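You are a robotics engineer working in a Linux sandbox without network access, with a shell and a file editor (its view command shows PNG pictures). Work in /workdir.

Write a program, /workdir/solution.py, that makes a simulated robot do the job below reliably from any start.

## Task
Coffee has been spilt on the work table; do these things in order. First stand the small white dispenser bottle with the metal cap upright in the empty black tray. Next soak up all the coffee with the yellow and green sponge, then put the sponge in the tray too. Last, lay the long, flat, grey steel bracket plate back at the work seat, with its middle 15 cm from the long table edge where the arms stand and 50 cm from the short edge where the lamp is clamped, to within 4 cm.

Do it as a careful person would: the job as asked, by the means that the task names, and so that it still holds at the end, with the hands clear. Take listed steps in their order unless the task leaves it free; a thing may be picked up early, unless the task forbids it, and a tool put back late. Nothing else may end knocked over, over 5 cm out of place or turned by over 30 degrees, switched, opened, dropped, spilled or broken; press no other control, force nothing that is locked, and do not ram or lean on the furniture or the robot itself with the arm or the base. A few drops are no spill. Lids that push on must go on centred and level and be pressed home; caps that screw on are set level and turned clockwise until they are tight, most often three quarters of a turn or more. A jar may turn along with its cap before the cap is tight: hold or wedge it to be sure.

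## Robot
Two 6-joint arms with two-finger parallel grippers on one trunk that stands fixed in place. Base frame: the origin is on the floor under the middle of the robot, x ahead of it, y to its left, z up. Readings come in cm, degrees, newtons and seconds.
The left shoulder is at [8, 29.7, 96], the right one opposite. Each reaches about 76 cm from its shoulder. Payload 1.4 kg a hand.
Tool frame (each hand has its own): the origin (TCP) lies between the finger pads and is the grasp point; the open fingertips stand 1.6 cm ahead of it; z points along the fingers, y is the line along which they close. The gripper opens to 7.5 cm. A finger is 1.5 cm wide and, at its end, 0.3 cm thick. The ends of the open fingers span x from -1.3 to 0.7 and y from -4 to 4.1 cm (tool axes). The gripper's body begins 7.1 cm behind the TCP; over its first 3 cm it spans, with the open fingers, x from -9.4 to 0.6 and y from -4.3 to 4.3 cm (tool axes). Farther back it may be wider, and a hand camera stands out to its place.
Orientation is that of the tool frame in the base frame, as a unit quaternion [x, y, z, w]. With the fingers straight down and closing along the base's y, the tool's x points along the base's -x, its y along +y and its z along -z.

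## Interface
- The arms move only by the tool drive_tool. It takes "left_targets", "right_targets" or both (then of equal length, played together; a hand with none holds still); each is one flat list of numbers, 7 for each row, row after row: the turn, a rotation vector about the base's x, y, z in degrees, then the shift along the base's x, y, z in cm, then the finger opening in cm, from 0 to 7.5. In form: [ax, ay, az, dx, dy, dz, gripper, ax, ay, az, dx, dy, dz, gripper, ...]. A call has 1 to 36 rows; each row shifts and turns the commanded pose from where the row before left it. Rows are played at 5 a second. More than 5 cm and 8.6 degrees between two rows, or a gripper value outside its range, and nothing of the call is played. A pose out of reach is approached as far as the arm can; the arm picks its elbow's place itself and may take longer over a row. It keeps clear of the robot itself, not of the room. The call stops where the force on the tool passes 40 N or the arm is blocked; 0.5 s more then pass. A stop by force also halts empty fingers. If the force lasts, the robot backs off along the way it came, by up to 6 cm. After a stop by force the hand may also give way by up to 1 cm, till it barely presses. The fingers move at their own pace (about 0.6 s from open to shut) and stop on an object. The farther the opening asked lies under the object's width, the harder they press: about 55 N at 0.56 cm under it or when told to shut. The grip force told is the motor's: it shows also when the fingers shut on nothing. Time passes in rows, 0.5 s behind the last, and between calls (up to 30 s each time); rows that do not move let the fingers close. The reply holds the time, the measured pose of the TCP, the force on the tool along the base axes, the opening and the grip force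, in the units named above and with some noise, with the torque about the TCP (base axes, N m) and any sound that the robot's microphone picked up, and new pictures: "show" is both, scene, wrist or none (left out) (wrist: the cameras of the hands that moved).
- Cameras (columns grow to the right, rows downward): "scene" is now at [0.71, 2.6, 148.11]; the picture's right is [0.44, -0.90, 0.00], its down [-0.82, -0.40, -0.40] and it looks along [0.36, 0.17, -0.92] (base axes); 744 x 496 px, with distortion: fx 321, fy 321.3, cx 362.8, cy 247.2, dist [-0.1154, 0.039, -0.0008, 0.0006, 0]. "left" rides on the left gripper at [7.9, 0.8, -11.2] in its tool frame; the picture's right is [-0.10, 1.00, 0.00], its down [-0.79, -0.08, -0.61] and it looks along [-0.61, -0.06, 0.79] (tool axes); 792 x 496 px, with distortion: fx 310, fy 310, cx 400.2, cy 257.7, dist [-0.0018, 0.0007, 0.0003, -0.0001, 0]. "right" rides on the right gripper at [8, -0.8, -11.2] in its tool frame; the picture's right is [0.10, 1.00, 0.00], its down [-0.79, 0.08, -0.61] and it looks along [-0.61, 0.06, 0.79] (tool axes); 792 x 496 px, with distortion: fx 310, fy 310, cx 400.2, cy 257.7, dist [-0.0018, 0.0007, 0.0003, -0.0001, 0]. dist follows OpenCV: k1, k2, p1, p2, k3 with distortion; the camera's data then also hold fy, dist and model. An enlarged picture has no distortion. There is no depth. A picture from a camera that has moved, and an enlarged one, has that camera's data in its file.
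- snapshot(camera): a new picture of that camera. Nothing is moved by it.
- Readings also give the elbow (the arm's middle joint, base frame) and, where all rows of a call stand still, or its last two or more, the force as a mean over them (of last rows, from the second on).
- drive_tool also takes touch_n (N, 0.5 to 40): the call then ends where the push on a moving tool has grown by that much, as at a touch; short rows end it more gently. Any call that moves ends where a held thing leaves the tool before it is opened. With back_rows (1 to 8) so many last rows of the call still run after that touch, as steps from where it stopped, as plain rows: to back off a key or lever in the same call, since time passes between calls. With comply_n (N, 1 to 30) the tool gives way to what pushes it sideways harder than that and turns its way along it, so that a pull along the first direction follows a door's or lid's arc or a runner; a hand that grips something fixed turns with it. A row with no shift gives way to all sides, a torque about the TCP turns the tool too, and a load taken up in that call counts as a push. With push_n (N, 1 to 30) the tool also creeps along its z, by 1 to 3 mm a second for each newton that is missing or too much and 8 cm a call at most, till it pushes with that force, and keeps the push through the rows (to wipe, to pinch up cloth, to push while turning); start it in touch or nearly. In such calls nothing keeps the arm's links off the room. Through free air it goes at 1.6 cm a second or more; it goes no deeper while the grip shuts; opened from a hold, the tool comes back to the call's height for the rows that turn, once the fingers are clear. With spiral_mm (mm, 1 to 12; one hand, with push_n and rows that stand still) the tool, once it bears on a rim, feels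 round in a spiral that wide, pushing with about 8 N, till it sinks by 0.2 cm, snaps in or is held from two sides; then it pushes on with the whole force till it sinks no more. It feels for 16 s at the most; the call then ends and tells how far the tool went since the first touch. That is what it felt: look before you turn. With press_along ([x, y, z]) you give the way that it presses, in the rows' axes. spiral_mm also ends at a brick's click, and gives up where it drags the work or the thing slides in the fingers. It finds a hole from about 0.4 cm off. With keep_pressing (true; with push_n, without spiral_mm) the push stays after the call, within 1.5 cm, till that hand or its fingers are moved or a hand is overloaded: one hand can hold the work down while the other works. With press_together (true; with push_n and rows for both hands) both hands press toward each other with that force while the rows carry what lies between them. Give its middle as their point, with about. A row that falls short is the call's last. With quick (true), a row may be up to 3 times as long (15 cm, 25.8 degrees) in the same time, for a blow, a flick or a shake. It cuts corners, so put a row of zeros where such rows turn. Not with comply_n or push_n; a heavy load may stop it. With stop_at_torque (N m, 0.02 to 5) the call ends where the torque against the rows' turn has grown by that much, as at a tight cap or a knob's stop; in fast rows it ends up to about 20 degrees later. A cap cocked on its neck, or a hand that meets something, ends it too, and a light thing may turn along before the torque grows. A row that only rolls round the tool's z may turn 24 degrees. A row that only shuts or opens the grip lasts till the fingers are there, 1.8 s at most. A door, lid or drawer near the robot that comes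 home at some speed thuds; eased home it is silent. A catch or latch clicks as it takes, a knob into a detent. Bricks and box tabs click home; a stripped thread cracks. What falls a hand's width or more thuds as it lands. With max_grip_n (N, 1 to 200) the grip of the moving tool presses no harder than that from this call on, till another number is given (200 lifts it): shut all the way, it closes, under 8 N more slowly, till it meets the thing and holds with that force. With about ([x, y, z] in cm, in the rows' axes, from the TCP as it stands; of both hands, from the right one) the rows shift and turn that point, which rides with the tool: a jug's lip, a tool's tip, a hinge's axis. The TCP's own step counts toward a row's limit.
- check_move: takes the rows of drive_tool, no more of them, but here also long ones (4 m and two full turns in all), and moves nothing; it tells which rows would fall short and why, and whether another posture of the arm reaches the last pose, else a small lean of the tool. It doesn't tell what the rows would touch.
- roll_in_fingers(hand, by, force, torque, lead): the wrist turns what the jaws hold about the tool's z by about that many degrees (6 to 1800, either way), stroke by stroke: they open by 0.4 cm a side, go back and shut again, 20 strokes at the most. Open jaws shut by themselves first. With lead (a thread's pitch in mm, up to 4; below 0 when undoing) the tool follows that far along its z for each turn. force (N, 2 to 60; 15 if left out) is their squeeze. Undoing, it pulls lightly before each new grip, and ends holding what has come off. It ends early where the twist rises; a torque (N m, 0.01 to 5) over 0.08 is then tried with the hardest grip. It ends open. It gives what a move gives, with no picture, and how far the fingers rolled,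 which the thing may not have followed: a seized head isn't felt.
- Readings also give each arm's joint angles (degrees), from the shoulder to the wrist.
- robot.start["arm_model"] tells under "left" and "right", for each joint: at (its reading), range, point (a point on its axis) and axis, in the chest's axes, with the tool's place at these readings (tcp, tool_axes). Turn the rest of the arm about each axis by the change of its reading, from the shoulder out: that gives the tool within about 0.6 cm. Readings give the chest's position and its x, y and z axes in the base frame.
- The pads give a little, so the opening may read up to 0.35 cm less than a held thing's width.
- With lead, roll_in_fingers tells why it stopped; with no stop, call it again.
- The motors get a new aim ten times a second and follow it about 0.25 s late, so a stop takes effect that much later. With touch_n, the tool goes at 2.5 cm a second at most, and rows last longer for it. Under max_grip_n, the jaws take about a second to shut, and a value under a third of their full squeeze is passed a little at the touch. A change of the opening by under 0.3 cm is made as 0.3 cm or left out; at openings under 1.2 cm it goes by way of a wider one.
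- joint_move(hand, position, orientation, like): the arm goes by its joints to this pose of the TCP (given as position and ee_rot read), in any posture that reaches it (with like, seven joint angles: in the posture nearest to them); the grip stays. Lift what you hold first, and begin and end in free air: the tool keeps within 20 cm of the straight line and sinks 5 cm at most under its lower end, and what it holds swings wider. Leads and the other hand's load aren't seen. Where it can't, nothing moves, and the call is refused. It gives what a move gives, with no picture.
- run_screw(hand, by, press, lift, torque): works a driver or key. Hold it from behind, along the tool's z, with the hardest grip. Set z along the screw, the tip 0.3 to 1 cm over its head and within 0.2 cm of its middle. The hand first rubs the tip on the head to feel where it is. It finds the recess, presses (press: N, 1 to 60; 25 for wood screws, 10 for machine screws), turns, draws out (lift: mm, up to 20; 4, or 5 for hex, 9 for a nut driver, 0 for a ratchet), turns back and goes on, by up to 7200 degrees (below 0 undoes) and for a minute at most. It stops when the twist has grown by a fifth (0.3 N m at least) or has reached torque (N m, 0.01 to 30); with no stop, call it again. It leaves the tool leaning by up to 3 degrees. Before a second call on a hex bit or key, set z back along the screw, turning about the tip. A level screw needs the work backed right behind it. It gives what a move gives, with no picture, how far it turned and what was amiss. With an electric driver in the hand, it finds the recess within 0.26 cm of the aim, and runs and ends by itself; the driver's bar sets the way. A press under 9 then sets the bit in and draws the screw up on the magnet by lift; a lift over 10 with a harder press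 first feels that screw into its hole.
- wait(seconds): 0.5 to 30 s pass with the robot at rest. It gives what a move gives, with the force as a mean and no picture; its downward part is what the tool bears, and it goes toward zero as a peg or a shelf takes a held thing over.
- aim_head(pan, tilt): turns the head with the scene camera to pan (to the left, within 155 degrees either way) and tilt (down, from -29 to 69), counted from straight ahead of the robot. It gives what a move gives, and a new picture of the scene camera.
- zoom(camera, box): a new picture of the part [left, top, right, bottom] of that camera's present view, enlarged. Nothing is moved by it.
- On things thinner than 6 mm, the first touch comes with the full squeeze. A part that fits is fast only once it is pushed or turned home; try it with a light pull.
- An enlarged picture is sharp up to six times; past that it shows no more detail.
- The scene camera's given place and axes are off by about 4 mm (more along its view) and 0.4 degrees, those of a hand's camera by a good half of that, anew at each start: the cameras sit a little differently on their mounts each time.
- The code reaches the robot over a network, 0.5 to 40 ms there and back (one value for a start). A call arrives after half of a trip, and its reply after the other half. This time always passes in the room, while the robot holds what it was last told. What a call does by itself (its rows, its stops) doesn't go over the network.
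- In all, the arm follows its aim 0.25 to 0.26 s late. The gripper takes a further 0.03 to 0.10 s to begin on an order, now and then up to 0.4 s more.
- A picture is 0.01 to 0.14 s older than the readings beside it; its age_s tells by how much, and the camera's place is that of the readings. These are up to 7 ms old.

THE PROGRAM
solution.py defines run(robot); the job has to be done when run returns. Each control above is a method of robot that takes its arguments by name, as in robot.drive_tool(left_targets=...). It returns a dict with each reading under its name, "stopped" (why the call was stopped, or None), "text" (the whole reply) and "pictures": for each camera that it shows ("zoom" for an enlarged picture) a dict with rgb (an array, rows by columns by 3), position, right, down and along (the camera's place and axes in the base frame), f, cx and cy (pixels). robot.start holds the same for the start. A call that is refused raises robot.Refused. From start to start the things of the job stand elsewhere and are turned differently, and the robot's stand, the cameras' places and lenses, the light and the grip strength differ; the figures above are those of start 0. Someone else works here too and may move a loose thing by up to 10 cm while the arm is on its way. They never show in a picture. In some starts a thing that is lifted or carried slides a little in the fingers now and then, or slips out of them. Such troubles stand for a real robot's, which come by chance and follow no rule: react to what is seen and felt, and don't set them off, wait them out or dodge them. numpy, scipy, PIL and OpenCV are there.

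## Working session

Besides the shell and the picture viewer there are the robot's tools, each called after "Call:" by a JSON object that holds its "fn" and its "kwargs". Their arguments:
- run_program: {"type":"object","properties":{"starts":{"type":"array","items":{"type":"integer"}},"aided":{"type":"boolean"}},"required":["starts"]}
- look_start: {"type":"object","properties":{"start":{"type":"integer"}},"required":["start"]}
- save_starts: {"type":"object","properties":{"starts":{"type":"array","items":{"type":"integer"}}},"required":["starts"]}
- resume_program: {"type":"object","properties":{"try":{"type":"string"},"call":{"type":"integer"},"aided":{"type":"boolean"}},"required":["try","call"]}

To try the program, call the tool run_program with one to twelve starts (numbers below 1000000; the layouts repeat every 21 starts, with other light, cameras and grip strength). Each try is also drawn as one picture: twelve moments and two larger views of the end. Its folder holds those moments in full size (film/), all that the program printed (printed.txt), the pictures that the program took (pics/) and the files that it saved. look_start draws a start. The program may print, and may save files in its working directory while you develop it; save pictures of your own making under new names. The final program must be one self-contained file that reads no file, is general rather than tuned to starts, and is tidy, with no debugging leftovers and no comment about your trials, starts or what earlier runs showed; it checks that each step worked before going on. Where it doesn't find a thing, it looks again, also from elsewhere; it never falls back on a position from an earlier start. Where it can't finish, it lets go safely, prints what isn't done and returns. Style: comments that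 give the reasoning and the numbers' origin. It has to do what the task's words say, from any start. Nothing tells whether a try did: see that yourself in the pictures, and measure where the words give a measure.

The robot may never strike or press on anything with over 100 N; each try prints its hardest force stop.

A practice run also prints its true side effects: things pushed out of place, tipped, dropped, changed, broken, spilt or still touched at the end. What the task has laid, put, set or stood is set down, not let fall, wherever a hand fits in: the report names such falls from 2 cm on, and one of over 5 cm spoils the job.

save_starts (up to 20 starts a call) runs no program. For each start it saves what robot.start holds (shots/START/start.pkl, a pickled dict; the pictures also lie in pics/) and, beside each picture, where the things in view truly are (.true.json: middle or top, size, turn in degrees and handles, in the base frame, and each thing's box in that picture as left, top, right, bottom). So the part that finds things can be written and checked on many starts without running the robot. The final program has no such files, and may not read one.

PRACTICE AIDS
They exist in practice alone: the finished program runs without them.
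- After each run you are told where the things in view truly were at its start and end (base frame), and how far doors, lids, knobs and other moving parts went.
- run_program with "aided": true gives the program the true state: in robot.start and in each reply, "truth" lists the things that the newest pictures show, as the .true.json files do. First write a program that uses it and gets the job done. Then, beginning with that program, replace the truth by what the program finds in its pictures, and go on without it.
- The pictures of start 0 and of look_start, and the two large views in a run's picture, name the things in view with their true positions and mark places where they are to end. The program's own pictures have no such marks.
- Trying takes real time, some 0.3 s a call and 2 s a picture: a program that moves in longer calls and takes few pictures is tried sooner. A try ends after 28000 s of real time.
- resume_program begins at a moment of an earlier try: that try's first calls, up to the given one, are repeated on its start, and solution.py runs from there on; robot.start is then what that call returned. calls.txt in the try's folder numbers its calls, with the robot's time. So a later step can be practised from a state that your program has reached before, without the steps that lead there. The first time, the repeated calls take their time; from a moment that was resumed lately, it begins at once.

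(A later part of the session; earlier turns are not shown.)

```bash
cd /workdir && cat src/p1_head.py src/p2*.py
```

```text
"""Clear up spilt coffee: bottle into the tray, wipe, sponge into the tray, bracket to the seat.

The scene camera finds the things on the table. The hands are truly several degrees off their
readings, so each hand measures a thing again with its own camera before it grips; that gives the
thing's pose in the frame of the readings, in which the grip is then exact.
Lengths are in cm and angles in degrees. A pose is a 4 x 4 matrix in the base frame.
"""
import collections
import contextlib
import copy
import functools
import itertools
import re

import cv2
import numpy as np
from scipy import ndimage, optimize, signal, spatial
from scipy.spatial.transform import Rotation

TABLE = 75.0                 # height of the table top
SEAT = (15.0, 50.0)          # the task's distances from the near edge and from the lamp's edge

# Sizes of the things (length, width, height). A thing's frame lies in the middle of its underside.
BOTTLE = (5.6, 5.6, 9.2)
SPONGE = (9.5, 6.5, 3.2)
BRACKET = (15.4, 3.9, 0.3)
TRAY = (24.0, 17.0, 2.2)
TRAY_WALL, TRAY_FLOOR = 0.8, 0.4
LAMP_FOOT = (10.0, 12.0, 3.6)        # with the switch on it; the pole stands in its middle
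POLE_RADIUS = 1.1
OPEN, FINGERTIP = 7.5, 1.6           # the widest opening, and how far the tips stand ahead of the TCP
SIZES = {"bottle": BOTTLE, "sponge": SPONGE, "bracket": BRACKET, "tray": TRAY, "lamp": LAMP_FOOT}
LOG = print

# The eleven black holes in the bracket's top, measured in enlarged pictures.
HOLES = np.array([
    [-5.213, -0.324], [-3.301, -0.344], [-1.418, -0.361], [0.444, -0.378], [2.275, -0.395],
    [4.081, -0.411], [5.864, -0.430], [-1.993, 0.803], [-0.037, 0.804], [1.895, 0.808],
    [3.794, 0.809]])
HOLES = np.c_[HOLES, np.full(len(HOLES), BRACKET[2])]


class Upset(Exception):
    """Something did not go as planned; the step is begun again."""


class Blocked(Upset):
    """The robot has stopped because the arm met something."""


class Failed(Exception):
    """A step cannot be done."""


# ------------------------------------------------------------------------------------ geometry

def shift(x=0.0, y=0.0, z=0.0):
    pose = np.eye(4)
    pose[:3, 3] = x, y, z
    return pose


def turn(x=0.0, y=0.0, z=0.0):
    """The turn by this rotation vector."""
    pose = np.eye(4)
    pose[:3, :3] = Rotation.from_rotvec([x, y, z], degrees=True).as_matrix()
    return pose


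def standing(x, y, yaw, z=TABLE):
    return shift(x, y, z) @ turn(z=yaw)


def inverse(pose):
    return np.linalg.inv(pose)


def apply(pose, points):
    return np.asarray(points, float) @ pose[:3, :3].T + pose[:3, 3]


def yaw_of(pose):
    return np.degrees(np.arctan2(pose[1, 0], pose[0, 0]))


def difference(a, b):
    """The step from pose a to pose b as a row gives it: rotation vector, then shift."""
    spin = Rotation.from_matrix(b[:3, :3] @ a[:3, :3].T).as_rotvec(degrees=True)
    return np.r_[spin, b[:3, 3] - a[:3, 3]]


def stepped(pose, step):
    """The pose turned about its own origin and shifted; the reverse of difference()."""
    result = turn(*step[:3]) @ pose
    result[:3, 3] = pose[:3, 3] + step[3:]
    return result


def apart(a, b):
    """The distance of two poses, seen from above."""
    return np.hypot(*(a[:2, 3] - b[:2, 3]))


def grid(*axes):
    return np.array(list(itertools.product(*axes)), float)


def skin(size):
    """Points all over a box of this size, about 2 cm apart."""
    return grid(*(np.linspace(0, side, int(side / 2) + 2) for side in size)) - [size[0] / 2, size[1] / 2, 0]


def upright(pose):
    """Whether a thing stands level, to 8 degrees; leaning on the tray's rim tilts it by 11 at least."""
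    return pose[2, 2] > np.cos(np.radians(8))


def lying(pose):
    return pose[2, 2] < 0.5


def resting(name, pose, level=None):
    """A thing's pose on the table, without the height and, if it is level, the tilt that it seems to have."""
    if upright(pose) if level is None else level:
        return standing(*pose[:2, 3], yaw_of(pose))
    return shift(z=TABLE - apply(pose, skin(SIZES[name]))[:, 2].min()) @ pose


def block(length, width, bottom, top, corner, edge=0.0):
    """Points whose convex hull is a block with rounded corners and rounded top and bottom edges."""
    angles = np.radians(np.arange(0, 360, 15) + 7.5)
    around = np.c_[np.cos(angles), np.sin(angles)]
    core = np.sign(around) * [length / 2 - corner, width / 2 - corner]
    rings = []
    for slope in np.radians([0, 45, 90] if edge else [0]):
        ring = core + around * (corner - edge * (1 - np.cos(slope)))
        for z in (bottom + edge * (1 - np.sin(slope)), top - edge * (1 - np.sin(slope))):
            rings.append(np.c_[ring, np.full(len(ring), z)])
    return np.vstack(rings)


def cylinder(radius, bottom, top):
    return block(2 * radius, 2 * radius, bottom, top, radius)


# Shapes as the cameras see them: stacks of convex parts, of which the last is the largest.
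BOTTLE_SHAPE = [np.vstack([cylinder(2.55, 9.0, 9.2), cylinder(1.9, 8.6, 9.0)]),          # cap
                cylinder(1.9, 7.5, 8.6), block(5.6, 5.6, 0.0, 7.5, 0.7, 0.6)]            # neck and body
SPONGE_SHAPE = [block(9.5, 6.5, 2.6, 3.2, 0.9, 0.2)]          # the green layer alone
TRAY_SHAPE = [block(24.0, 17.0, 0.0, 2.2, 1.0)]
LAMP_SHAPE = [cylinder(POLE_RADIUS, 3.0, 45.0), block(10.0, 12.0, 0.0, 3.0, 0.6, 0.5)]


# -------------------------------------------------------------------------------------- vision

def project(pic, points):
    """The pixels at which a picture shows these points."""
    rays = np.asarray(points, float) - pic["position"]
    depth = np.maximum(rays @ pic["along"], 0.1)
    x, y = rays @ pic["right"] / depth, rays @ pic["down"] / depth
    k1, k2, p1, p2, k3 = pic.get("dist", np.zeros(5))
    r2 = np.minimum(x * x + y * y, 4.0)          # the lens formula holds only near the picture
    gain = 1 + r2 * (k1 + r2 * (k2 + r2 * k3))
    u = x * gain + 2 * p1 * x * y + p2 * (r2 + 2 * x * x)
    v = y * gain + 2 * p2 * x * y + p1 * (r2 + 2 * y * y)
    return np.stack([pic["cx"] + pic["f"] * u, pic["cy"] + pic.get("fy", pic["f"]) * v], -1)


def logs(rgb, blur=0.0):
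    """Log colours, in which light, shade and colour cast are mere offsets (12 tames dark grain)."""
    rgb = rgb.astype(np.float32)
    return np.log((cv2.GaussianBlur(rgb, (0, 0), blur) if blur else rgb) + 12)


DROP_CELL = 0.15          # drops are searched on a grid this fine


def coffee_brown(colour):
    """Whether a colour, relative to the table's, is that of coffee.

    Coffee is 0.6 to 1.1 more red than blue, the table's old stain 0.35 at most. Yellow is nearly
    as green as it is red.
    """
    red, green, blue = np.moveaxis(colour, -1, 0)
    return (red - blue > 0.45) & (red - green > 0.25 * (red - blue)) & (green - blue > 0.15)


class TopView:
    """The level plane at height z, seen from straight above. Rows go along x, columns along y."""

    def __init__(self, pic, area, cell, z=TABLE):
        self.cell = cell
        self.x, self.y = np.arange(*area[:2], cell), np.arange(*area[2:], cell)
        self.xy = np.stack(np.meshgrid(self.x, self.y, indexing="ij"), -1)
        uv = project(pic, np.dstack([self.xy, np.full(self.xy.shape[:2], z)])).astype(np.float32)
        height, width = pic["rgb"].shape[:2]
        self.seen = ((uv >= 0) & (uv <= [width - 1, height - 1])).all(-1)
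        pixels = np.median(np.linalg.norm(np.diff(uv, axis=1), axis=-1))
        colour = cv2.remap(logs(pic["rgb"], max(0.6, 0.4 * pixels)), uv[..., 0], uv[..., 1],
                           cv2.INTER_LINEAR, borderMode=cv2.BORDER_REPLICATE)
        # The bare table is the brighter half of the view; colours are given relative to it.
        light = colour.mean(-1)
        bare = self.seen & (light >= np.median(light[self.seen] if self.seen.any() else light))
        self.colour = colour - (np.median(colour[bare], axis=0) if bare.any() else 0)
        self.light = self.colour.mean(-1)

    def rectangles(self, value, size, rim, yaws, count, hollow=False):
        """The poses of a rectangle at which its value stands out most from that of its rim."""
        reach = int((np.hypot(*size) / 2 + 1.5 * rim) / self.cell) + 1
        u, v = np.mgrid[-reach:reach + 1, -reach:reach + 1] * self.cell
        value = np.where(self.seen, value, 0).astype(np.float32)
        scores = []
        for yaw in np.radians(yaws):
            along = np.abs(u * np.cos(yaw) + v * np.sin(yaw)) - size[0] / 2
            across = np.abs(v * np.cos(yaw) - u * np.sin(yaw)) - size[1] / 2
            out = np.maximum(along, across)
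            inner = (out < 0) & (out > (-rim if hollow else -np.inf))
            outer = (out > 0.3 * rim) & (out < 1.3 * rim)
            # Each half of the rim counts alone, so that a mere edge of something is no match.
            side = v * np.cos(yaw) - u * np.sin(yaw) > 0
            scores.append(np.minimum(*[
                cv2.filter2D(value, -1, np.float32(inner / inner.sum() - half / half.sum()))
                for half in (outer & side, outer & ~side)]))
        return [standing(*self.xy[at], yaws[np.argmax([score[at] for score in scores])])
                for at in self.peaks(np.max(scores, axis=0), size[0] / 2, count)]

    def circles(self, inner, outer, count):
        """The best places of a round edge between these radii that is at least half there."""
        gx, gy = (cv2.Sobel(self.colour, cv2.CV_32F, *order, scale=1 / 8 / self.cell)
                  for order in ((0, 1), (1, 0)))
        # Squaring makes dark on light and light on dark alike. An edge counts from 10 % a cm on.
        edges = ((gx + 1j * gy) ** 2).sum(-1)
        edges = self.seen * edges / (abs(edges) + 0.1 ** 2)
        reach = int(outer / self.cell)
        u, v = np.mgrid[-reach:reach + 1, -reach:reach + 1] * self.cell
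        ring = (np.hypot(u, v) > inner) & (np.hypot(u, v) < outer)
        score = signal.fftconvolve(edges, ring * np.exp(-2j * np.arctan2(v, u)), "same").real / ring.sum()
        return [standing(*self.xy[at], 0) for at in self.peaks(score, outer, count) if score[at] > 0.5]

    def peaks(self, score, spacing, count):
        for _ in range(count):
            at = np.unravel_index(score.argmax(), score.shape)
            yield at
            score = np.where(np.linalg.norm(self.xy - self.xy[at], axis=-1) < spacing, -np.inf, score)


def straight_edge(view, axis, contrast):
    """Where along this axis the table begins, or None: the first long line at which the light
    rises by about the contrast. Things and arms may hide a third of it."""
    light = np.moveaxis(np.where(view.seen, view.light, np.nan), axis, 0)
    across, along = (view.x, view.y) if axis == 0 else (view.y, view.x)
    gap = int(round(0.6 / view.cell))
    rise = np.zeros_like(light)
    rise[gap:-gap] = np.minimum(np.nan_to_num(light[2 * gap:] - light[:-2 * gap]) / contrast, 1)
    shares = []
    for slope in np.tan(np.radians(np.arange(-3, 3.1, 0.5))):
        rows = np.arange(len(across))[:, None] + slope * (along - along.mean()) / view.cell
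        lines = ndimage.map_coordinates(rise, [rows, np.indices(rows.shape)[1]], order=1)
        shares.append(np.sort(lines, axis=1)[:, len(along) // 3:].mean(1))
    share = np.max(shares, axis=0)
    if share.max() < 0.7:
        return None
    share[across > across[np.argmax(share >= 0.7)] + 2] = 0
    return across[share >= share.max() - 0.1].mean()


UNSEEN = 0.3          # what a hidden point of an outline counts: as much as chance would give it


class Edges:
    """For eight directions, each pixel's distance to the nearest edge that runs that way."""

    def __init__(self, pic, image, least, hidden=None):
        self.pic = pic
        image = np.atleast_3d(image).astype(np.float32)
        gx, gy = (np.atleast_3d(cv2.Sobel(image, cv2.CV_32F, *order, scale=1 / 8))
                  for order in ((1, 0), (0, 1)))
        strongest = (gx * gx + gy * gy).argmax(-1)[..., None]
        gx, gy = (np.take_along_axis(g, strongest, -1)[..., 0] for g in (gx, gy))
        least = max(least, 2.5 * np.median(np.hypot(gx, gy)))          # above the grain
        scaled = [np.int16(np.clip(g * 100 / least, -20000, 20000)) for g in (gx, gy)]
        edge = cv2.Canny(*scaled, 100, 170, L2gradient=True) > 0
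        self.open = np.ones(edge.shape, bool) if hidden is None else ~hidden
        self.open[[0, -1]] = self.open[:, [0, -1]] = False
        way = np.arctan2(gx, -gy) * 8 / np.pi
        self.distance = np.array([
            cv2.distanceTransform(np.uint8(~(edge & self.open & (abs((way - k + 4) % 8 - 4) < 0.95))),
                                  cv2.DIST_L2, 5) for k in range(8)]).clip(0, 50)

    def pixels(self, points):
        uv = np.round(project(self.pic, points)).astype(int)
        return uv[..., 1].clip(0, self.open.shape[0] - 1), uv[..., 0].clip(0, self.open.shape[1] - 1)

    def outline(self, shape, pose):
        """Points of the shape's outline from this camera, and the way it runs at each."""
        points, ways, hulls = [], [], []
        eye = apply(inverse(pose), self.pic["position"])[2]          # the parts nearer to it hide the others
        for part in sorted(shape, key=lambda part: max(part[:, 2].min() - eye, eye - part[:, 2].max())):
            uv = project(self.pic, apply(pose, part)).astype(np.float32)
            ring = cv2.convexHull(uv, returnPoints=False)[:, 0]
            ring = np.r_[ring, ring[0]]
            sides = np.diff(uv[ring], axis=0)
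            run = np.r_[0, np.cumsum(np.linalg.norm(sides, axis=1))]
            stops = np.linspace(0, run[-1], 120 if part is shape[-1] else 60, endpoint=False)
            samples = np.c_[tuple(np.interp(stops, run, part[ring, k]) for k in range(3))]
            sides = sides[np.searchsorted(run, stops, "right") - 1]
            free = [all(cv2.pointPolygonTest(hull, tuple(p), True) < -2 for hull in hulls)
                    for p in project(self.pic, apply(pose, samples))]
            points.append(samples[free])
            ways.append(np.round(np.arctan2(sides[free, 1], sides[free, 0]) * 8 / np.pi).astype(int) % 8)
            hulls.append(uv[ring])
        return np.vstack(points), np.concatenate(ways)

    def fit(self, shape, guesses, offsets, spread):
        """The pose near one of the guesses at which the shape's outline lies best on the edges.

        Each guess is tried at all offsets; the best few are refined, within the spread (degrees,
        then cm) that is likely. Returns the pose and the share of the outline that is confirmed.
        """
        pixel = np.linalg.norm(guesses[0][:3, 3] - self.pic["position"]) / self.pic["f"]
        loose, tight = max(0.25 / pixel, 2.0), max(0.08 / pixel, 1.5)
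        tried = []
        for guess in guesses:
            points, ways = self.outline(shape, guess)
            rows, cols = self.pixels(apply(guess, points) + offsets[:, None])
            near = np.exp(-0.5 * (self.distance[ways, rows, cols] / loose) ** 2)
            score = np.where(self.open[rows, cols], near, UNSEEN).mean(1)
< truncated lines 328-333 >
...ight):
        """Returns the pose, the confirmed share of the outline in view, and the share in view."""
        def gaps(step):
            uv = project(self.pic, apply(stepped(start, step * spread), points))
            return ndimage.map_coordinates(self.distance, [ways, uv[:, 1], uv[:, 0]], order=1, cval=50)

        def cost(step, scale):
            return -np.exp(-0.5 * (gaps(step) / scale) ** 2).sum() + 0.5 * step @ step

        step = np.zeros(6)
        for scale in (loose, tight):
            pose = stepped(start, step * spread)
            points, ways = self.outline(shape, pose)
            shown = self.open[self.pixels(apply(pose, points))]
            points, ways = points[shown], ways[shown]
            if shown.mean() < 0.15:
                return start, 0.0, 1.0
            step = optimize.minimize(cost, step, (scale,), "L-BFGS-B",
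                                     options={"eps": 0.01, "maxiter": 30}).x
        return stepped(start, step * spread), np.exp(-0.5 * (gaps(step) / tight) ** 2).mean(), shown.mean()


def faint_edges(pic, hidden=None):
    """Edges down to 0.7 % a pixel, as those of a white thing on the white table are."""
    return Edges(pic, logs(pic["rgb"], 1.6), 0.007, hidden)


def strong_edges(pic, hidden=None):
    """Edges of 3 % a pixel in any colour; the rims of shadows are softer."""
    return Edges(pic, logs(pic["rgb"], 1.2), 0.03, hidden)


def dark_edges(pic, hidden=None):
    """The border of what is far darker than the table."""
    light = logs(pic["rgb"], 0.8).mean(-1)
    dark = light < np.percentile(light, 70) - 0.75
    return Edges(pic, cv2.GaussianBlur(np.float32(dark), (0, 0), 1.5), 0.08, hidden)


def dark_spots(pic, place, radius):
    """Small black spots round a place: their pixels, and where they lie at the bracket's height."""
    ray = place - pic["position"]
    size = 0.22 * pic["f"] / np.linalg.norm(ray)          # of a hole, in pixels
    slim = size * abs(ray[2]) / np.linalg.norm(ray)       # seen from low down
    fine = cv2.GaussianBlur(logs(pic["rgb"]).mean(-1), (0, 0), max(0.7, 0.2 * slim))
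    half = int(1.1 * size + 2)
    window = cv2.getStructuringElement(cv2.MORPH_ELLIPSE, (2 * half + 1, 2 * half + 1))
    depth = cv2.morphologyEx(fine, cv2.MORPH_BLACKHAT, window)
    peaks = (depth == cv2.dilate(depth, np.ones((half + 1, half + 1)))) & (depth > 0.11)
    spots = []
    for row, col in np.argwhere(peaks[half:-half, half:-half]):
        patch = depth[row:row + 2 * half + 1, col:col + 2 * half + 1]
        weight = patch - 0.5 * patch[half, half]
        blobs, _ = ndimage.label(weight > 0)
        weight = np.where(blobs == blobs[half, half], weight, 0)
        if not (weight[[0, -1]].any() or weight[:, [0, -1]].any()):          # a dot and no line
            down, right = ndimage.center_of_mass(weight)
            spots.append((col + right, row + down, patch[half, half]))
    uv = np.array(sorted(spots, key=lambda spot: -spot[2])).reshape(-1, 3)[:, :2]
    rays = (pic["along"] + np.outer(uv[:, 0] - pic["cx"], pic["right"]) / pic["f"]
            + np.outer(uv[:, 1] - pic["cy"], pic["down"]) / pic["f"])
    run = (place[2] + BRACKET[2] - pic["position"][2]) / np.minimum(rays[:, 2], -0.01)
    xy = (pic["position"] + rays * run[:, None])[:, :2]
    near = np.linalg.norm(xy - place[:2], axis=1) < radius
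    return uv[near][:40], xy[near][:40]


def fit_holes(pic, place, radius, spread):
    """The bracket's pose from its holes in an enlarged picture, or None. Nine must be seen."""
    uv, xy = dark_spots(pic, place, radius)
    spots, holes = xy @ [1, 1j], HOLES[:, :2] @ [1, 1j]

    def refined(_, middle, factor, gaps):
        """The number of holes that fit to 1.5 pixels, and the pose at which they do."""
        start = standing(middle.real, middle.imag, np.angle(factor, deg=True), place[2])
        pairs, seen = np.nonzero(gaps.min(1) < 0.45)[0], uv[gaps.argmin(1)]

        def misses(step):
            pixels = project(pic, apply(stepped(start, step * spread), HOLES[pairs])) - seen[pairs]
            return np.r_[pixels.ravel() / 0.3, step]          # a spot's middle is good to 0.3 pixels

        while len(pairs) >= 9:
            step = optimize.least_squares(misses, np.zeros(6)).x
            errors = 0.3 * np.linalg.norm(misses(step)[:-6].reshape(-1, 2), axis=1)
            if errors.max() < 1.5:
                return len(pairs) - errors.mean(), stepped(start, step * spread)
            pairs = np.delete(pairs, errors.argmax())
        return 0, None

    # Take each two spots for two holes of the long row and count the other holes that then fit.
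    # The small holes along the rim make a like pattern, so the best few are all refined.
    tried = []
    for (a, b), (i, j) in itertools.product(itertools.permutations(spots, 2), ((0, 5), (1, 6), (1, 4))):
        factor = (b - a) / (holes[j] - holes[i])
        if 0.75 < abs(factor) < 1.3:
            gaps = abs((a + factor * (holes - holes[i]))[:, None] - spots)
            support = np.maximum(1 - (gaps.min(1) / 0.5) ** 2, 0).sum()
            tried.append((support, a - factor * holes[i], factor, gaps))
    tried.sort(key=lambda entry: -entry[0])
    return max([(0, None), *itertools.starmap(refined, tried[:8])], key=lambda fit: fit[0])[1]


def covered(pic, parts):
    """The pixels that these convex clouds of points cover."""
    mask = np.zeros(pic["rgb"].shape[:2], np.uint8)
    for points in parts:
        cv2.fillConvexPoly(mask, cv2.convexHull(np.int32(project(pic, points))), 1)
    return mask > 0


def behind_gripper(pic, tool, opening):
    """The pixels of a hand's picture that its own fingers and their rail hide."""
    finger = np.vstack([grid([-1.3, 0.9], [-0.2, 0.6], [1.8]), grid([-4, 1.2], [-0.3, 2.5], [-5, -7.5])])
    finger[:, 1] += opening / 2
    rail = grid([-4, 1.0], [-5, 5], [-5.3, -9.5])
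    return covered(pic, [apply(tool, part) for part in (finger, finger * [1, -1, 1], rail)])


def fingertip_offset(pic, tool, opening):
    """How far along the tool's y the picture shows the fingertips beside their true place, or None."""
    light, offsets, found = logs(pic["rgb"], 1.0).mean(-1), np.arange(-0.8, 0.8, 0.02), []
    for side in (-1, 1):
        tip = grid(np.linspace(-0.7, 0.1, 9), side * opening / 2 + offsets, [FINGERTIP])
        uv = project(pic, apply(tool, tip))
        across = ndimage.map_coordinates(light, uv.T[::-1], order=1, mode="nearest").reshape(9, -1).mean(0)
        fall = -side * ndimage.gaussian_filter1d(across, 2, order=1)
        if fall.max() > 0.05:          # a black finger against the table gives about 0.15
            found.append(offsets[fall.argmax()])
    return np.mean(found) if len(found) == 2 and np.ptp(found) < 0.35 else None


# For each thing: its shape, the edges that show it, and the share of its outline that confirms it.
OUTLINES = {"bottle": (BOTTLE_SHAPE, faint_edges, 0.6),
            "sponge": (SPONGE_SHAPE, strong_edges, 0.65),
            "tray": (TRAY_SHAPE, dark_edges, 0.45)}


class View:
    """What one camera sees from where it now is; area is the part of the table to search."""

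    def __init__(self, robot, camera, pic, area):
        self.robot, self.camera, self.pic, self.area = robot, camera, pic, area

    def spread(self, reach):
        """How far a thing may seem turned and shifted from a guess that is good to reach cm.

        A hand's camera is off by degrees, but nearly alike in pictures taken close together.
        """
        if self.camera == "scene":
            return np.array([0.3, 0.3, 4, 0.5, 0.5, 0.2])
        return np.array([1.2 * reach, 1.2 * reach, 4, 1, 1, 0.3 * reach])

    def enlarged(self, points):
        uv, size = project(self.pic, points).reshape(-1, 2), np.array(self.pic["rgb"].shape[1::-1])
        low = np.clip(uv.min(0), 0, size - 40)
        box = [int(side) for side in (*low, *np.clip(uv.max(0), low + 40, size))]
        return self.robot.zoom(camera=self.camera, box=box)["pictures"]["zoom"]

    def close_up(self, name, pose, margin, *more):
        box = skin(np.add(SIZES[name], [2 * margin, 2 * margin, 3])) - [0, 0, 1]
        return self.enlarged(np.vstack([apply(pose, box), *more]))

    def overview(self):
        return self.enlarged(grid(self.area[:2], self.area[2:], [TABLE, TABLE + 9]))

    def from_above(self, height=0.0):
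        return TopView(self.overview, self.area, 0.25, TABLE + height)

    def confirm(self, name, pic, guess, turns, reach, hidden=None, leeway=0.0):
        """The thing's pose near the guess, if the picture bears it out; else None."""
        if name == "bracket":
            return fit_holes(pic, guess[:3, 3], 9 + reach, self.spread(reach) * [1, 1, 1, 2, 2, 2])
        shape, edges, least = OUTLINES[name]
        steps = np.arange(-reach, reach + 0.01, 0.25)
        offsets = grid(steps, steps, [0] if self.camera == "scene" else [-0.6, 0, 0.6])
        tilts = [0] if upright(guess) or reach < 2 else [-6, 0, 6]          # a lean is known less well
        guesses = [stepped(guess, [*spin, 0, 0, 0]) for spin in grid(tilts, tilts, turns)]
        pose, support = edges(pic, hidden).fit(shape, guesses, offsets, self.spread(reach))
        LOG("  fit", name, self.camera, round(support, 2))
        return pose if support > least - leeway else None

    def tumbled(self, name, last):
        """The bottle or sponge within 11 cm of its last place, where it may lean or lie; else None."""
        turns = [turn(z=heading) @ turn(y=19) @ turn(z=yaw)          # on the tray's rim
                 for heading, yaw in grid(range(0, 360, 45), range(0, 180, 15))]
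        turns += [turn(z=yaw) for yaw in range(0, 180, 6)]
        if name == "bottle":          # on its side, perhaps with one end on the rim
            turns += [turn(z=heading) @ turn(y=tilt)
                      for heading, tilt in grid(range(0, 360, 10), [76, 90, 104])]
        spot = standing(*apply(last, [0, 0, SIZES[name][2] / 2])[:2], 0)
        guesses = [resting(name, spot @ turned @ shift(z=-SIZES[name][2] / 2)) for turned in turns]
        shape, edges, least = OUTLINES[name]
        steps = np.arange(-11, 11.1, 0.5)
        pose, support = edges(self.close_up(name, spot, 12)).fit(
            shape, guesses, grid(steps, steps, [0.2]), np.array([5, 5, 5, 0.5, 0.5, 0.3]))
        LOG("  tumbled", name, self.camera, round(support, 2), round(np.degrees(np.arccos(pose[2, 2]))))
        return pose if support > least - 0.05 else None

    def combed(self, last):
        """The bracket by its holes alone, which also show in deep shade; else None."""
        corners = grid(np.arange(*self.area[:2], 10), np.arange(*self.area[2:], 10))
        tiles = [standing(x + 5, y + 5, 0) for x, y in corners]
        for tile in tiles if last is None else sorted(tiles, key=lambda tile: apart(tile, last)):
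            pic = self.enlarged(apply(tile, grid([-11, 11], [-11, 11], [0])))
            pose = self.confirm("bracket", pic, tile, (), 3)
            if pose is not None:
                return pose
        return None

    def find(self, name, last):
        """The thing's pose, or None. last is where it was last known to be, if anywhere."""
        found = next((found for found in getattr(self, name)() if found is not None), None)
        if found is None and self.camera == "scene":
            if name == "bracket":
                return self.combed(last)
            if name in ("bottle", "sponge") and last is not None:
                return self.tumbled(name, last)
        return found

    def tray(self):
        """A black rim."""
        top = self.from_above(TRAY[2])
        for guess in top.rectangles(np.clip(-top.light, 0, 1.2), TRAY[:2], 0.8, range(0, 180, 3), 2, True):
            yield self.confirm("tray", self.overview, guess, (-2, 0, 2), 1)

    def sponge(self):
        """A green rectangle."""
        top = self.from_above(SPONGE[2])
        green = np.clip(top.colour[..., 1] - top.colour[..., ::2].max(-1), 0, 0.3)
        for guess in top.rectangles(green, SPONGE[:2], 1, range(0, 180, 10), 2):
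            yield self.confirm("sponge", self.close_up("sponge", guess, 4), guess, (-5, 0, 5), 1)

    def bottle(self):
        """A disc at the cap's height, which may glare in any colour, over the body's outline."""
        leeway = 0.0 if self.camera == "scene" else -0.12          # from low down, a roll of tape is like it
        for guess in self.from_above(BOTTLE[2]).circles(2.0, 2.8, 5):
            pic = self.close_up("bottle", guess, 5)
            yield self.confirm("bottle", pic, guess, range(0, 90, 6), 1.5, leeway=leeway)

    def bracket(self):
        """A bar a little bluer than the table, with the bracket's pattern of holes."""
        top = self.from_above()
        pale = ndimage.binary_erosion((np.ptp(top.colour, axis=-1) < 0.25) & (top.light > -0.6), iterations=2)
        blue = np.clip(top.colour[..., 2] - top.colour[..., 0], -0.03, 0.08)
        for guess in top.rectangles(np.where(pale, blue, 0), (13, 3.2), 1, range(0, 180, 6), 6):
            yield self.confirm("bracket", self.close_up("bracket", guess, 4), guess, (), 3)

    def lamp(self):
        """A pole on a foot, somewhere along the right edge; the foot's middle is 3 cm from the edge."""
        guesses = [standing(x, self.area[2] + 3, 0) for x in np.arange(self.area[0] + 10, self.area[1], 4)]
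        offsets = grid(np.arange(-2, 2, 0.25), np.arange(-2, 2, 0.25), [0])
        spread = self.spread(2) / [1, 1, 4, 1, 1, 1]          # the foot is square to the edge
        edges = Edges(self.overview, logs(self.overview["rgb"], 1.0), 0.012)
        pose, support = edges.fit(LAMP_SHAPE, guesses, offsets, spread)
        LOG("  fit lamp", round(support, 2))
        yield pose if support > 0.5 else None

    def puddle(self):
        """The points of the largest brown patch and of the drops round it."""
        top = self.from_above()
        brown = top.seen & coffee_brown(top.colour)
        patches, count = ndimage.label(brown)
        if count:
            largest = patches == 1 + np.bincount(patches.ravel())[1:].argmax()
            if largest.sum() * top.cell ** 2 > 10:          # cm², more than a tool's handle
                spots = top.xy[brown & (ndimage.distance_transform_edt(~largest) * top.cell < 4)]
                yield np.c_[spots, np.full(len(spots), TABLE)]

    def drops(self, spill):
        """The brown points within 2.5 cm of where the spill was."""
        low, high = spill.min(0) - 4, spill.max(0) + 4
        area = (low[0], high[0], low[1], high[1])
        top = TopView(self.enlarged(grid(area[:2], area[2:], [TABLE])), area, DROP_CELL)
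        spots = top.xy[top.seen & coffee_brown(top.colour)]
        spots = np.c_[spots, np.full(len(spots), TABLE)]
        LOG("tint", np.percentile(top.colour[..., 0] - top.colour[..., 2], [50, 97, 99.5, 100]).round(2))
        return spots[spatial.KDTree(spill).query(spots)[0] < 2.5]
```

```bash
cd /workdir && cat src/p3*.py; ls src; cat build.sh; cat solution.py | head -80
```

```text
# ---------------------------------------------------------------------------------------- arms

# The arms' build, from the robot's arm model. Each turns about an upright axis through its base.
BASES = {"left": np.array([6.0, 30.0, 96.0]), "right": np.array([6.0, -30.0, 96.0])}
UPPER_ARM, FOREARM, FOREARM_BEND, WRIST_LINK = 26.4, 25.22, 13.75, 7.4
WRIST = np.array([-4.4, 0.0, -16.63])          # where the last two axes meet, in the tool frame
# Ranges of shoulder, elbow and the wrist's pitch, yaw and roll.
JOINT_RANGES = np.array([[-88, 118], [2, 175], [-88, 88], [-88, 88], [-118, 118]])
# The robot's own plate, 7 over the table, and the radius of the arms' feet on it.
STAND, FOOT_RADIUS = (standing(-3, 0, 0, 72), (40, 90, 10.5)), 7.0
# The robot refuses to bring a hand into this larger box, as mapped with check_move. It takes the
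# hand's balls (see arm_balls) to be so much slimmer.
KEEP_OUT = (standing(-2, 0, 0, 72), (40, 90, 14.4))
SLIMMER = np.r_[np.full(8, 1.0), np.zeros(6), 2.6, 0.0]


def pointing(yaw=0.0, tilt=0.0):
    """The turn of a hand whose fingers point down, tilted up toward the heading yaw."""
    return turn(z=yaw) @ turn(y=180 - tilt)


def outstretched(hand, heading, reach, tilt=0.0, z=95.0):
    """A pose well above the table, straight out from the arm's base."""
    return standing(*BASES[hand][:2], heading, z) @ shift(reach) @ pointing(0, tilt)


# Where the hands wait, out of the scene camera's way.
PARKED = {"right": outstretched("right", -50, 21), "left": outstretched("left", 47, 42, 10)}


def posture(hand, poses):
    """For each pose: the slack in cm, and the places of the elbow, the forearm's end and the wrist's motor.

    The slack is what is left of the arm's reach, or to a joint's limit at 3 degrees for 1 cm.
    """
    ahead, up = poses[:, :3, 2], np.array([0.0, 0.0, 1.0])
    wrist = poses[:, :3, 3] + poses[:, :3, :3] @ WRIST
    out = (wrist - BASES[hand]) * [1, 1, 0]
    out /= np.linalg.norm(out, axis=1, keepdims=True)
    side = np.cross(up, out)

    def leaning(angle):
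        return np.sin(angle)[:, None] * out + np.cos(angle)[:, None] * up

    pitch = np.arctan2((ahead * out).sum(1), ahead[:, 2])
    shoulder, knuckle = BASES[hand] + 2 * out, wrist - WRIST_LINK * leaning(pitch)
    far, high = ((knuckle - shoulder) * out).sum(1), (knuckle - shoulder)[:, 2]
    bend = np.arccos(np.clip((far ** 2 + high ** 2 - UPPER_ARM ** 2 - FOREARM ** 2)
                             / (2 * UPPER_ARM * FOREARM), -1, 1))
    lean = np.arctan2(far, high) - np.arctan2(FOREARM * np.sin(bend), UPPER_ARM + FOREARM * np.cos(bend))
    unrolled, rolled = np.cross(side, leaning(pitch)), poses[:, :3, 0]
    roll = np.arctan2((np.cross(unrolled, rolled) * ahead).sum(1), (unrolled * rolled).sum(1))
    angles = np.degrees(np.c_[lean, bend, pitch - lean - bend, np.arcsin((ahead * side).sum(1)), roll])
    angles = (angles + [0, FOREARM_BEND, -FOREARM_BEND, 0, 0] + 180) % 360 - 180
    slack = np.minimum(np.minimum(angles - JOINT_RANGES[:, 0], JOINT_RANGES[:, 1] - angles).min(1) / 3,
                       UPPER_ARM + FOREARM - np.hypot(far, high))
    return slack, shoulder + UPPER_ARM * leaning(lean), knuckle, wrist + 6 * leaning(pitch - np.pi / 2)


def arm_balls(hand, poses, opening):
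    """Balls that cover the arm at each pose: their middles and radii.

    The first 16 are the hand, and of those the first 8 are the fingers.
    """
    finger = np.array([[-0.3, 0.0, 0.7, 0.9], [-0.8, 0.2, -1.5, 1.4], [-0.8, 0.7, -4.8, 1.9],
                       [-3.8, 0.3, -5.2, 2.0]]) + [0, opening / 2, 0, 0]
    balls = np.vstack([finger, finger * [1, -1, 1, 1],
                       grid([-2, -7], [-2.2, 2.2], [-9], [3]),                    # gripper's body
                       [[-4.4, 0, -13, 4], [-4.4, 0, -17.5, 4.5]],               # wrist
                       [[8.2, 0, -11.4, 3.2], [3.5, 0, -12.5, 2.5]]])           # camera and its boom
    middles = balls[:, :3] @ poses[:, :3, :3].transpose(0, 2, 1) + poses[:, None, :3, 3]
    _, elbow, knuckle, motor = posture(hand, poses)
    links = [np.linspace(BASES[hand], elbow, 4, False, axis=1), np.linspace(elbow, knuckle, 6, axis=1)]
    return np.concatenate([middles, motor[:, None], *links], 1), np.r_[balls[:, 3], 4.2, np.full(10, 5.0)]


def behind_arm(pic, hand, pose):
    """The pixels that the arm hides at this pose, with 1 cm to spare."""
    middles, radii = arm_balls(hand, pose[None], OPEN)
    around = np.radians(np.arange(0, 360, 30))
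    ring = np.outer(np.cos(around), pic["right"]) + np.outer(np.sin(around), pic["down"])
    return covered(pic, [middle + (radius + 1) * ring for middle, radius in zip(middles[0], radii)])


def gaps_to(boxes, points):
    """Each point's distance to the nearest box, negative inside it. A box is a pose and a size."""
    gaps = np.full(points.shape[:-1], np.inf)
    for pose, size in boxes:
        out = abs(apply(inverse(pose @ shift(z=size[2] / 2)), points)) - np.divide(size, 2)
        gaps = np.minimum(gaps, np.linalg.norm(np.maximum(out, 0), axis=-1) + np.minimum(out.max(-1), 0))
    return gaps


def room(hand, poses, opening, boxes, load=None):
    """The room in cm that the arm has at each pose, to the boxes, the robot and its own limits.

    The load is points in the tool frame. It and the fingers may touch the table.
    """
    poses = np.asarray(poses)
    middles, radii = arm_balls(hand, poses, opening)
    from_foot = np.linalg.norm((middles - BASES[hand])[..., :2], axis=-1) - FOOT_RADIUS
    limits = [posture(hand, poses)[0],
              (gaps_to([STAND, *boxes], middles) - radii).min(1),
              (middles[..., 2] - TABLE - radii)[:, 8:].min(1),
              (gaps_to([KEEP_OUT], middles[:, :16]) - radii[:16] + SLIMMER).min(1),
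              (from_foot - radii)[:, :16].min(1)]
    if load is not None:
        points = load @ poses[:, :3, :3].transpose(0, 2, 1) + poses[:, None, :3, 3]
        limits.append(gaps_to([STAND, *boxes], points).min(1))
    return np.min(limits, axis=0)


def length(a, b):
    """How far pose b is from pose a; 2.5 degrees count as 1 cm."""
    step = difference(a, b)
    return max(np.linalg.norm(step[:3]) / 2.5, np.linalg.norm(step[3:]))


def line(a, b, count):
    """So many poses on the straight way from a to b."""
    steps = np.outer(np.linspace(0, 1, count), difference(a, b))
    poses = np.tile(a, (count, 1, 1))
    poses[:, :3, :3] = Rotation.from_rotvec(steps[:, :3], degrees=True).as_matrix() @ a[:3, :3]
    poses[:, :3, 3] += steps[:, 3:]
    return poses


def stages(a, b, spacing):
    """The poses after a on the straight way to b, at most so far apart."""
    return line(a, b, int(length(a, b) / spacing) + 2)[1:]


def route(start, goal, vias, room_at):
    """A short way from start to goal over two of the vias at most, or None."""
    # Keep 3 cm of room, or less where the way begins or ends in a tighter place.
    at_start, at_goal = room_at([start, goal])

    def free(a, b, wanted):
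        poses = line(a, b, int(length(a, b) / 1.5) + 2)
        need = np.min([np.full(len(poses), wanted),
                       *(has - 0.3 + 0.1 * np.linalg.norm(poses[:, :3, 3] - end[:3, 3], axis=1)
                         for has, end in ((at_start, start), (at_goal, goal)))], axis=0)
        return (room_at(poses) >= need).all()

    for wanted in (3.0, 1.5, 0.7):
        if free(start, goal, wanted):
            return [goal]
        usable = [via for via, has in zip(vias, room_at(vias)) if has >= wanted]
        outward = [(length(start, via), via) for via in usable if free(start, via, wanted)]
        inward = [(length(via, goal), via) for via in usable if free(via, goal, wanted)]
        ways = sorted(((first + length(a, b) + last, a, b) for (first, a), (last, b)
                       in itertools.product(outward, inward)), key=lambda way: way[0])
        for _, a, b in ways:          # the short ones may all turn the wrist against its stop
            if free(a, b, wanted):
                return [a, b, goal]
    return None


class Arm:
    """One arm. pose is where it reads to be, goal where it should be."""

    def __init__(self, robot, hand):
        self.robot, self.hand, self.opening = robot, hand, OPEN
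        self.read(robot.start)
        self.goal, self.first_pose = self.pose, self.pose
        self.hold = None           # how it holds its load, if it has one
        self.offsets = []          # how far its camera has shown the fingertips beside their place

    def read(self, reply):
        self.pose = shift(*reply[self.hand + "_position"])
        self.pose[:3, :3] = Rotation.from_quat(reply[self.hand + "_ee_rot"]).as_matrix()
        self.width, self.squeeze = reply[self.hand + "_width"], reply[self.hand + "_gripper_force"]
        self.force = reply[self.hand + "_force"]

    def camera(self):
        """The data of the hand's camera where it now is."""
        pic, moved = dict(self.robot.start["pictures"][self.hand]), self.pose @ inverse(self.first_pose)
        pic.update({axis: moved[:3, :3] @ pic[axis] for axis in ("right", "down", "along")})
        return {**pic, "position": apply(moved, pic["position"])}

    def play(self, steps, **options):
        """Plays the steps as rows; says whether it came to the last."""
        for first in range(0, len(steps), 36):
            rows = steps[first:first + 36]
            targets = [float(number) for step in rows for number in (*step, self.opening)]
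            reply = self.robot.drive_tool(**{self.hand + "_targets": targets}, **options)
            self.read(reply)
            if reply["stopped"]:
                self.goal = self.pose          # a stop leaves the command where the tool is
                if "left the tool" in reply["stopped"]:
                    return False          # a soft thing that gives way can pass for that; holds() tells
                raise Blocked(reply["stopped"])
            short = re.search(r"out of reach.*?row (\d+)", reply["text"])
            self.goal = functools.reduce(stepped, rows[:int(short[1]) - 1] if short else rows, self.goal)
            if short:          # such a row ends the call while the arm is still moving
                self.read(self.robot.wait(seconds=0.5))
                return False
        return True

    def holds(self):
        return self.squeeze > 3 and self.hold.least < self.width < self.hold.most

    def move(self, *path, pace=1.5, within=6.0):
        """Goes straight from pose to pose, by pace cm a row at most.

        Sag and friction leave it up to 2.5 cm off, and up to 4.5 when it rises at full stretch.
        """
        for end in path:
            for _ in range(4):
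                start, count = self.goal, int(length(self.goal, end) / pace) + 1
                done = self.play([difference(start, end) / count] * count)
                if self.hold and not self.holds():
                    raise Upset("the %s hand has lost its hold" % self.hand)
                if done or length(start, self.goal) < 0.01:
                    break
            if length(self.pose, end) > within:
                raise Upset("the %s hand did not get to its goal" % self.hand)

    def glide(self, *path):
        """Like move(), but holds the height: on the way the soft joints would let it sink by 1.5 cm."""
        for end in path:
            for pose in stages(self.goal, end, 3.5):
                self.goal = shift(z=0.7 * (self.pose[2, 3] - self.goal[2, 3])) @ self.goal
                self.move(pose, pace=1.2)

    def settle(self, within=0.2):
        """Pushes the command on until sag and friction let the tool arrive."""
        goal = self.goal
        for _ in range(6):
            if length(self.pose, goal) < within or self.force[2] > 8:          # or it bears on something
                break
            self.goal = self.pose
            self.move(goal, pace=0.7)

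    def lower(self):
        """Goes straight down by small steps until the hand bears on something with about 5 N.

        The joints' friction alone reads 3.5 N at most, though it may hold the hand through 2 cm of
        command. Returns by how much the command has gone on since the hand slowed.
        """
        aim, pressed = self.goal, 0.0
        for _ in range(30):
            height = self.pose[2, 3]
            self.goal = shift(z=aim[2, 3] - height) @ self.pose          # undoes any drift to the side
            aim = shift(z=-0.4) @ aim
            try:
                self.move(aim, within=8)
            except Blocked:
                return 0.0
            sunk = height - self.pose[2, 3]
            pressed = pressed + 0.4 - sunk if sunk < 0.25 else 0.0
            if pressed > 3.5 or pressed and self.force[2] > 5:
                break
        return pressed

    def fingers(self, opening, force=200):
        """Opens or shuts. A stop leaves the hand slack, so it may go on; the readings show the outcome."""
        self.opening = opening
        for _ in range(3):
            with contextlib.suppress(Blocked):
                if self.play([np.zeros(6)] * 3, max_grip_n=force):
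                    return
p1_head.py
p2_vision.py
p3_arm.py
p4_plan.py
p5_task.py
#!/bin/sh
# no argument: the final file (LOG lines stripped); with arguments: dev build
cd /workdir; cat src/p1_head.py src/p2_vision.py src/p3_arm.py src/p4_plan.py src/p5_task.py > solution.py
if [ -n "$1" ]; then cat "$@" >> solution.py; else sed -i '/^ *LOG[( ]/d' solution.py; fi
python3 -c "import ast;ast.parse(open('solution.py').read())"; wc -l solution.py
def run(robot):
    def say(tag, r):
        t = robot.snapshot(camera="left").get("truth") or []
        t = t.get("things", t) if isinstance(t, dict) else t
        print(tag, r["left_position"], r["left_width"], [x.get("centre") for x in t if x["name"] == "sponge"])
    def go(tag, rows, **k):
        say(tag, robot.drive_tool(left_targets=[float(v) for r in rows for v in r], **k))
    for k in range(2):
        go("down", [[0, 0, 0, 0.08, -0.08, -1, 7.5]] * 7)
        go("up", [[0, 0, 0, -0.08, 0.08, 1, 7.5]] * 7)
    go("down", [[0, 0, 0, 0.08, -0.08, -1, 7.5]] * 7)
    go("side", [[0, 0, 0, 0.87 * a, 0.5 * a, 0, 7.5] for a in (0.7, 0.7, -0.7, -0.7, -0.7, -0.7, 0.7, 0.7)])
    go("up", [[0, 0, 0, -0.08, 0.08, 1, 7.5]] * 7)
```

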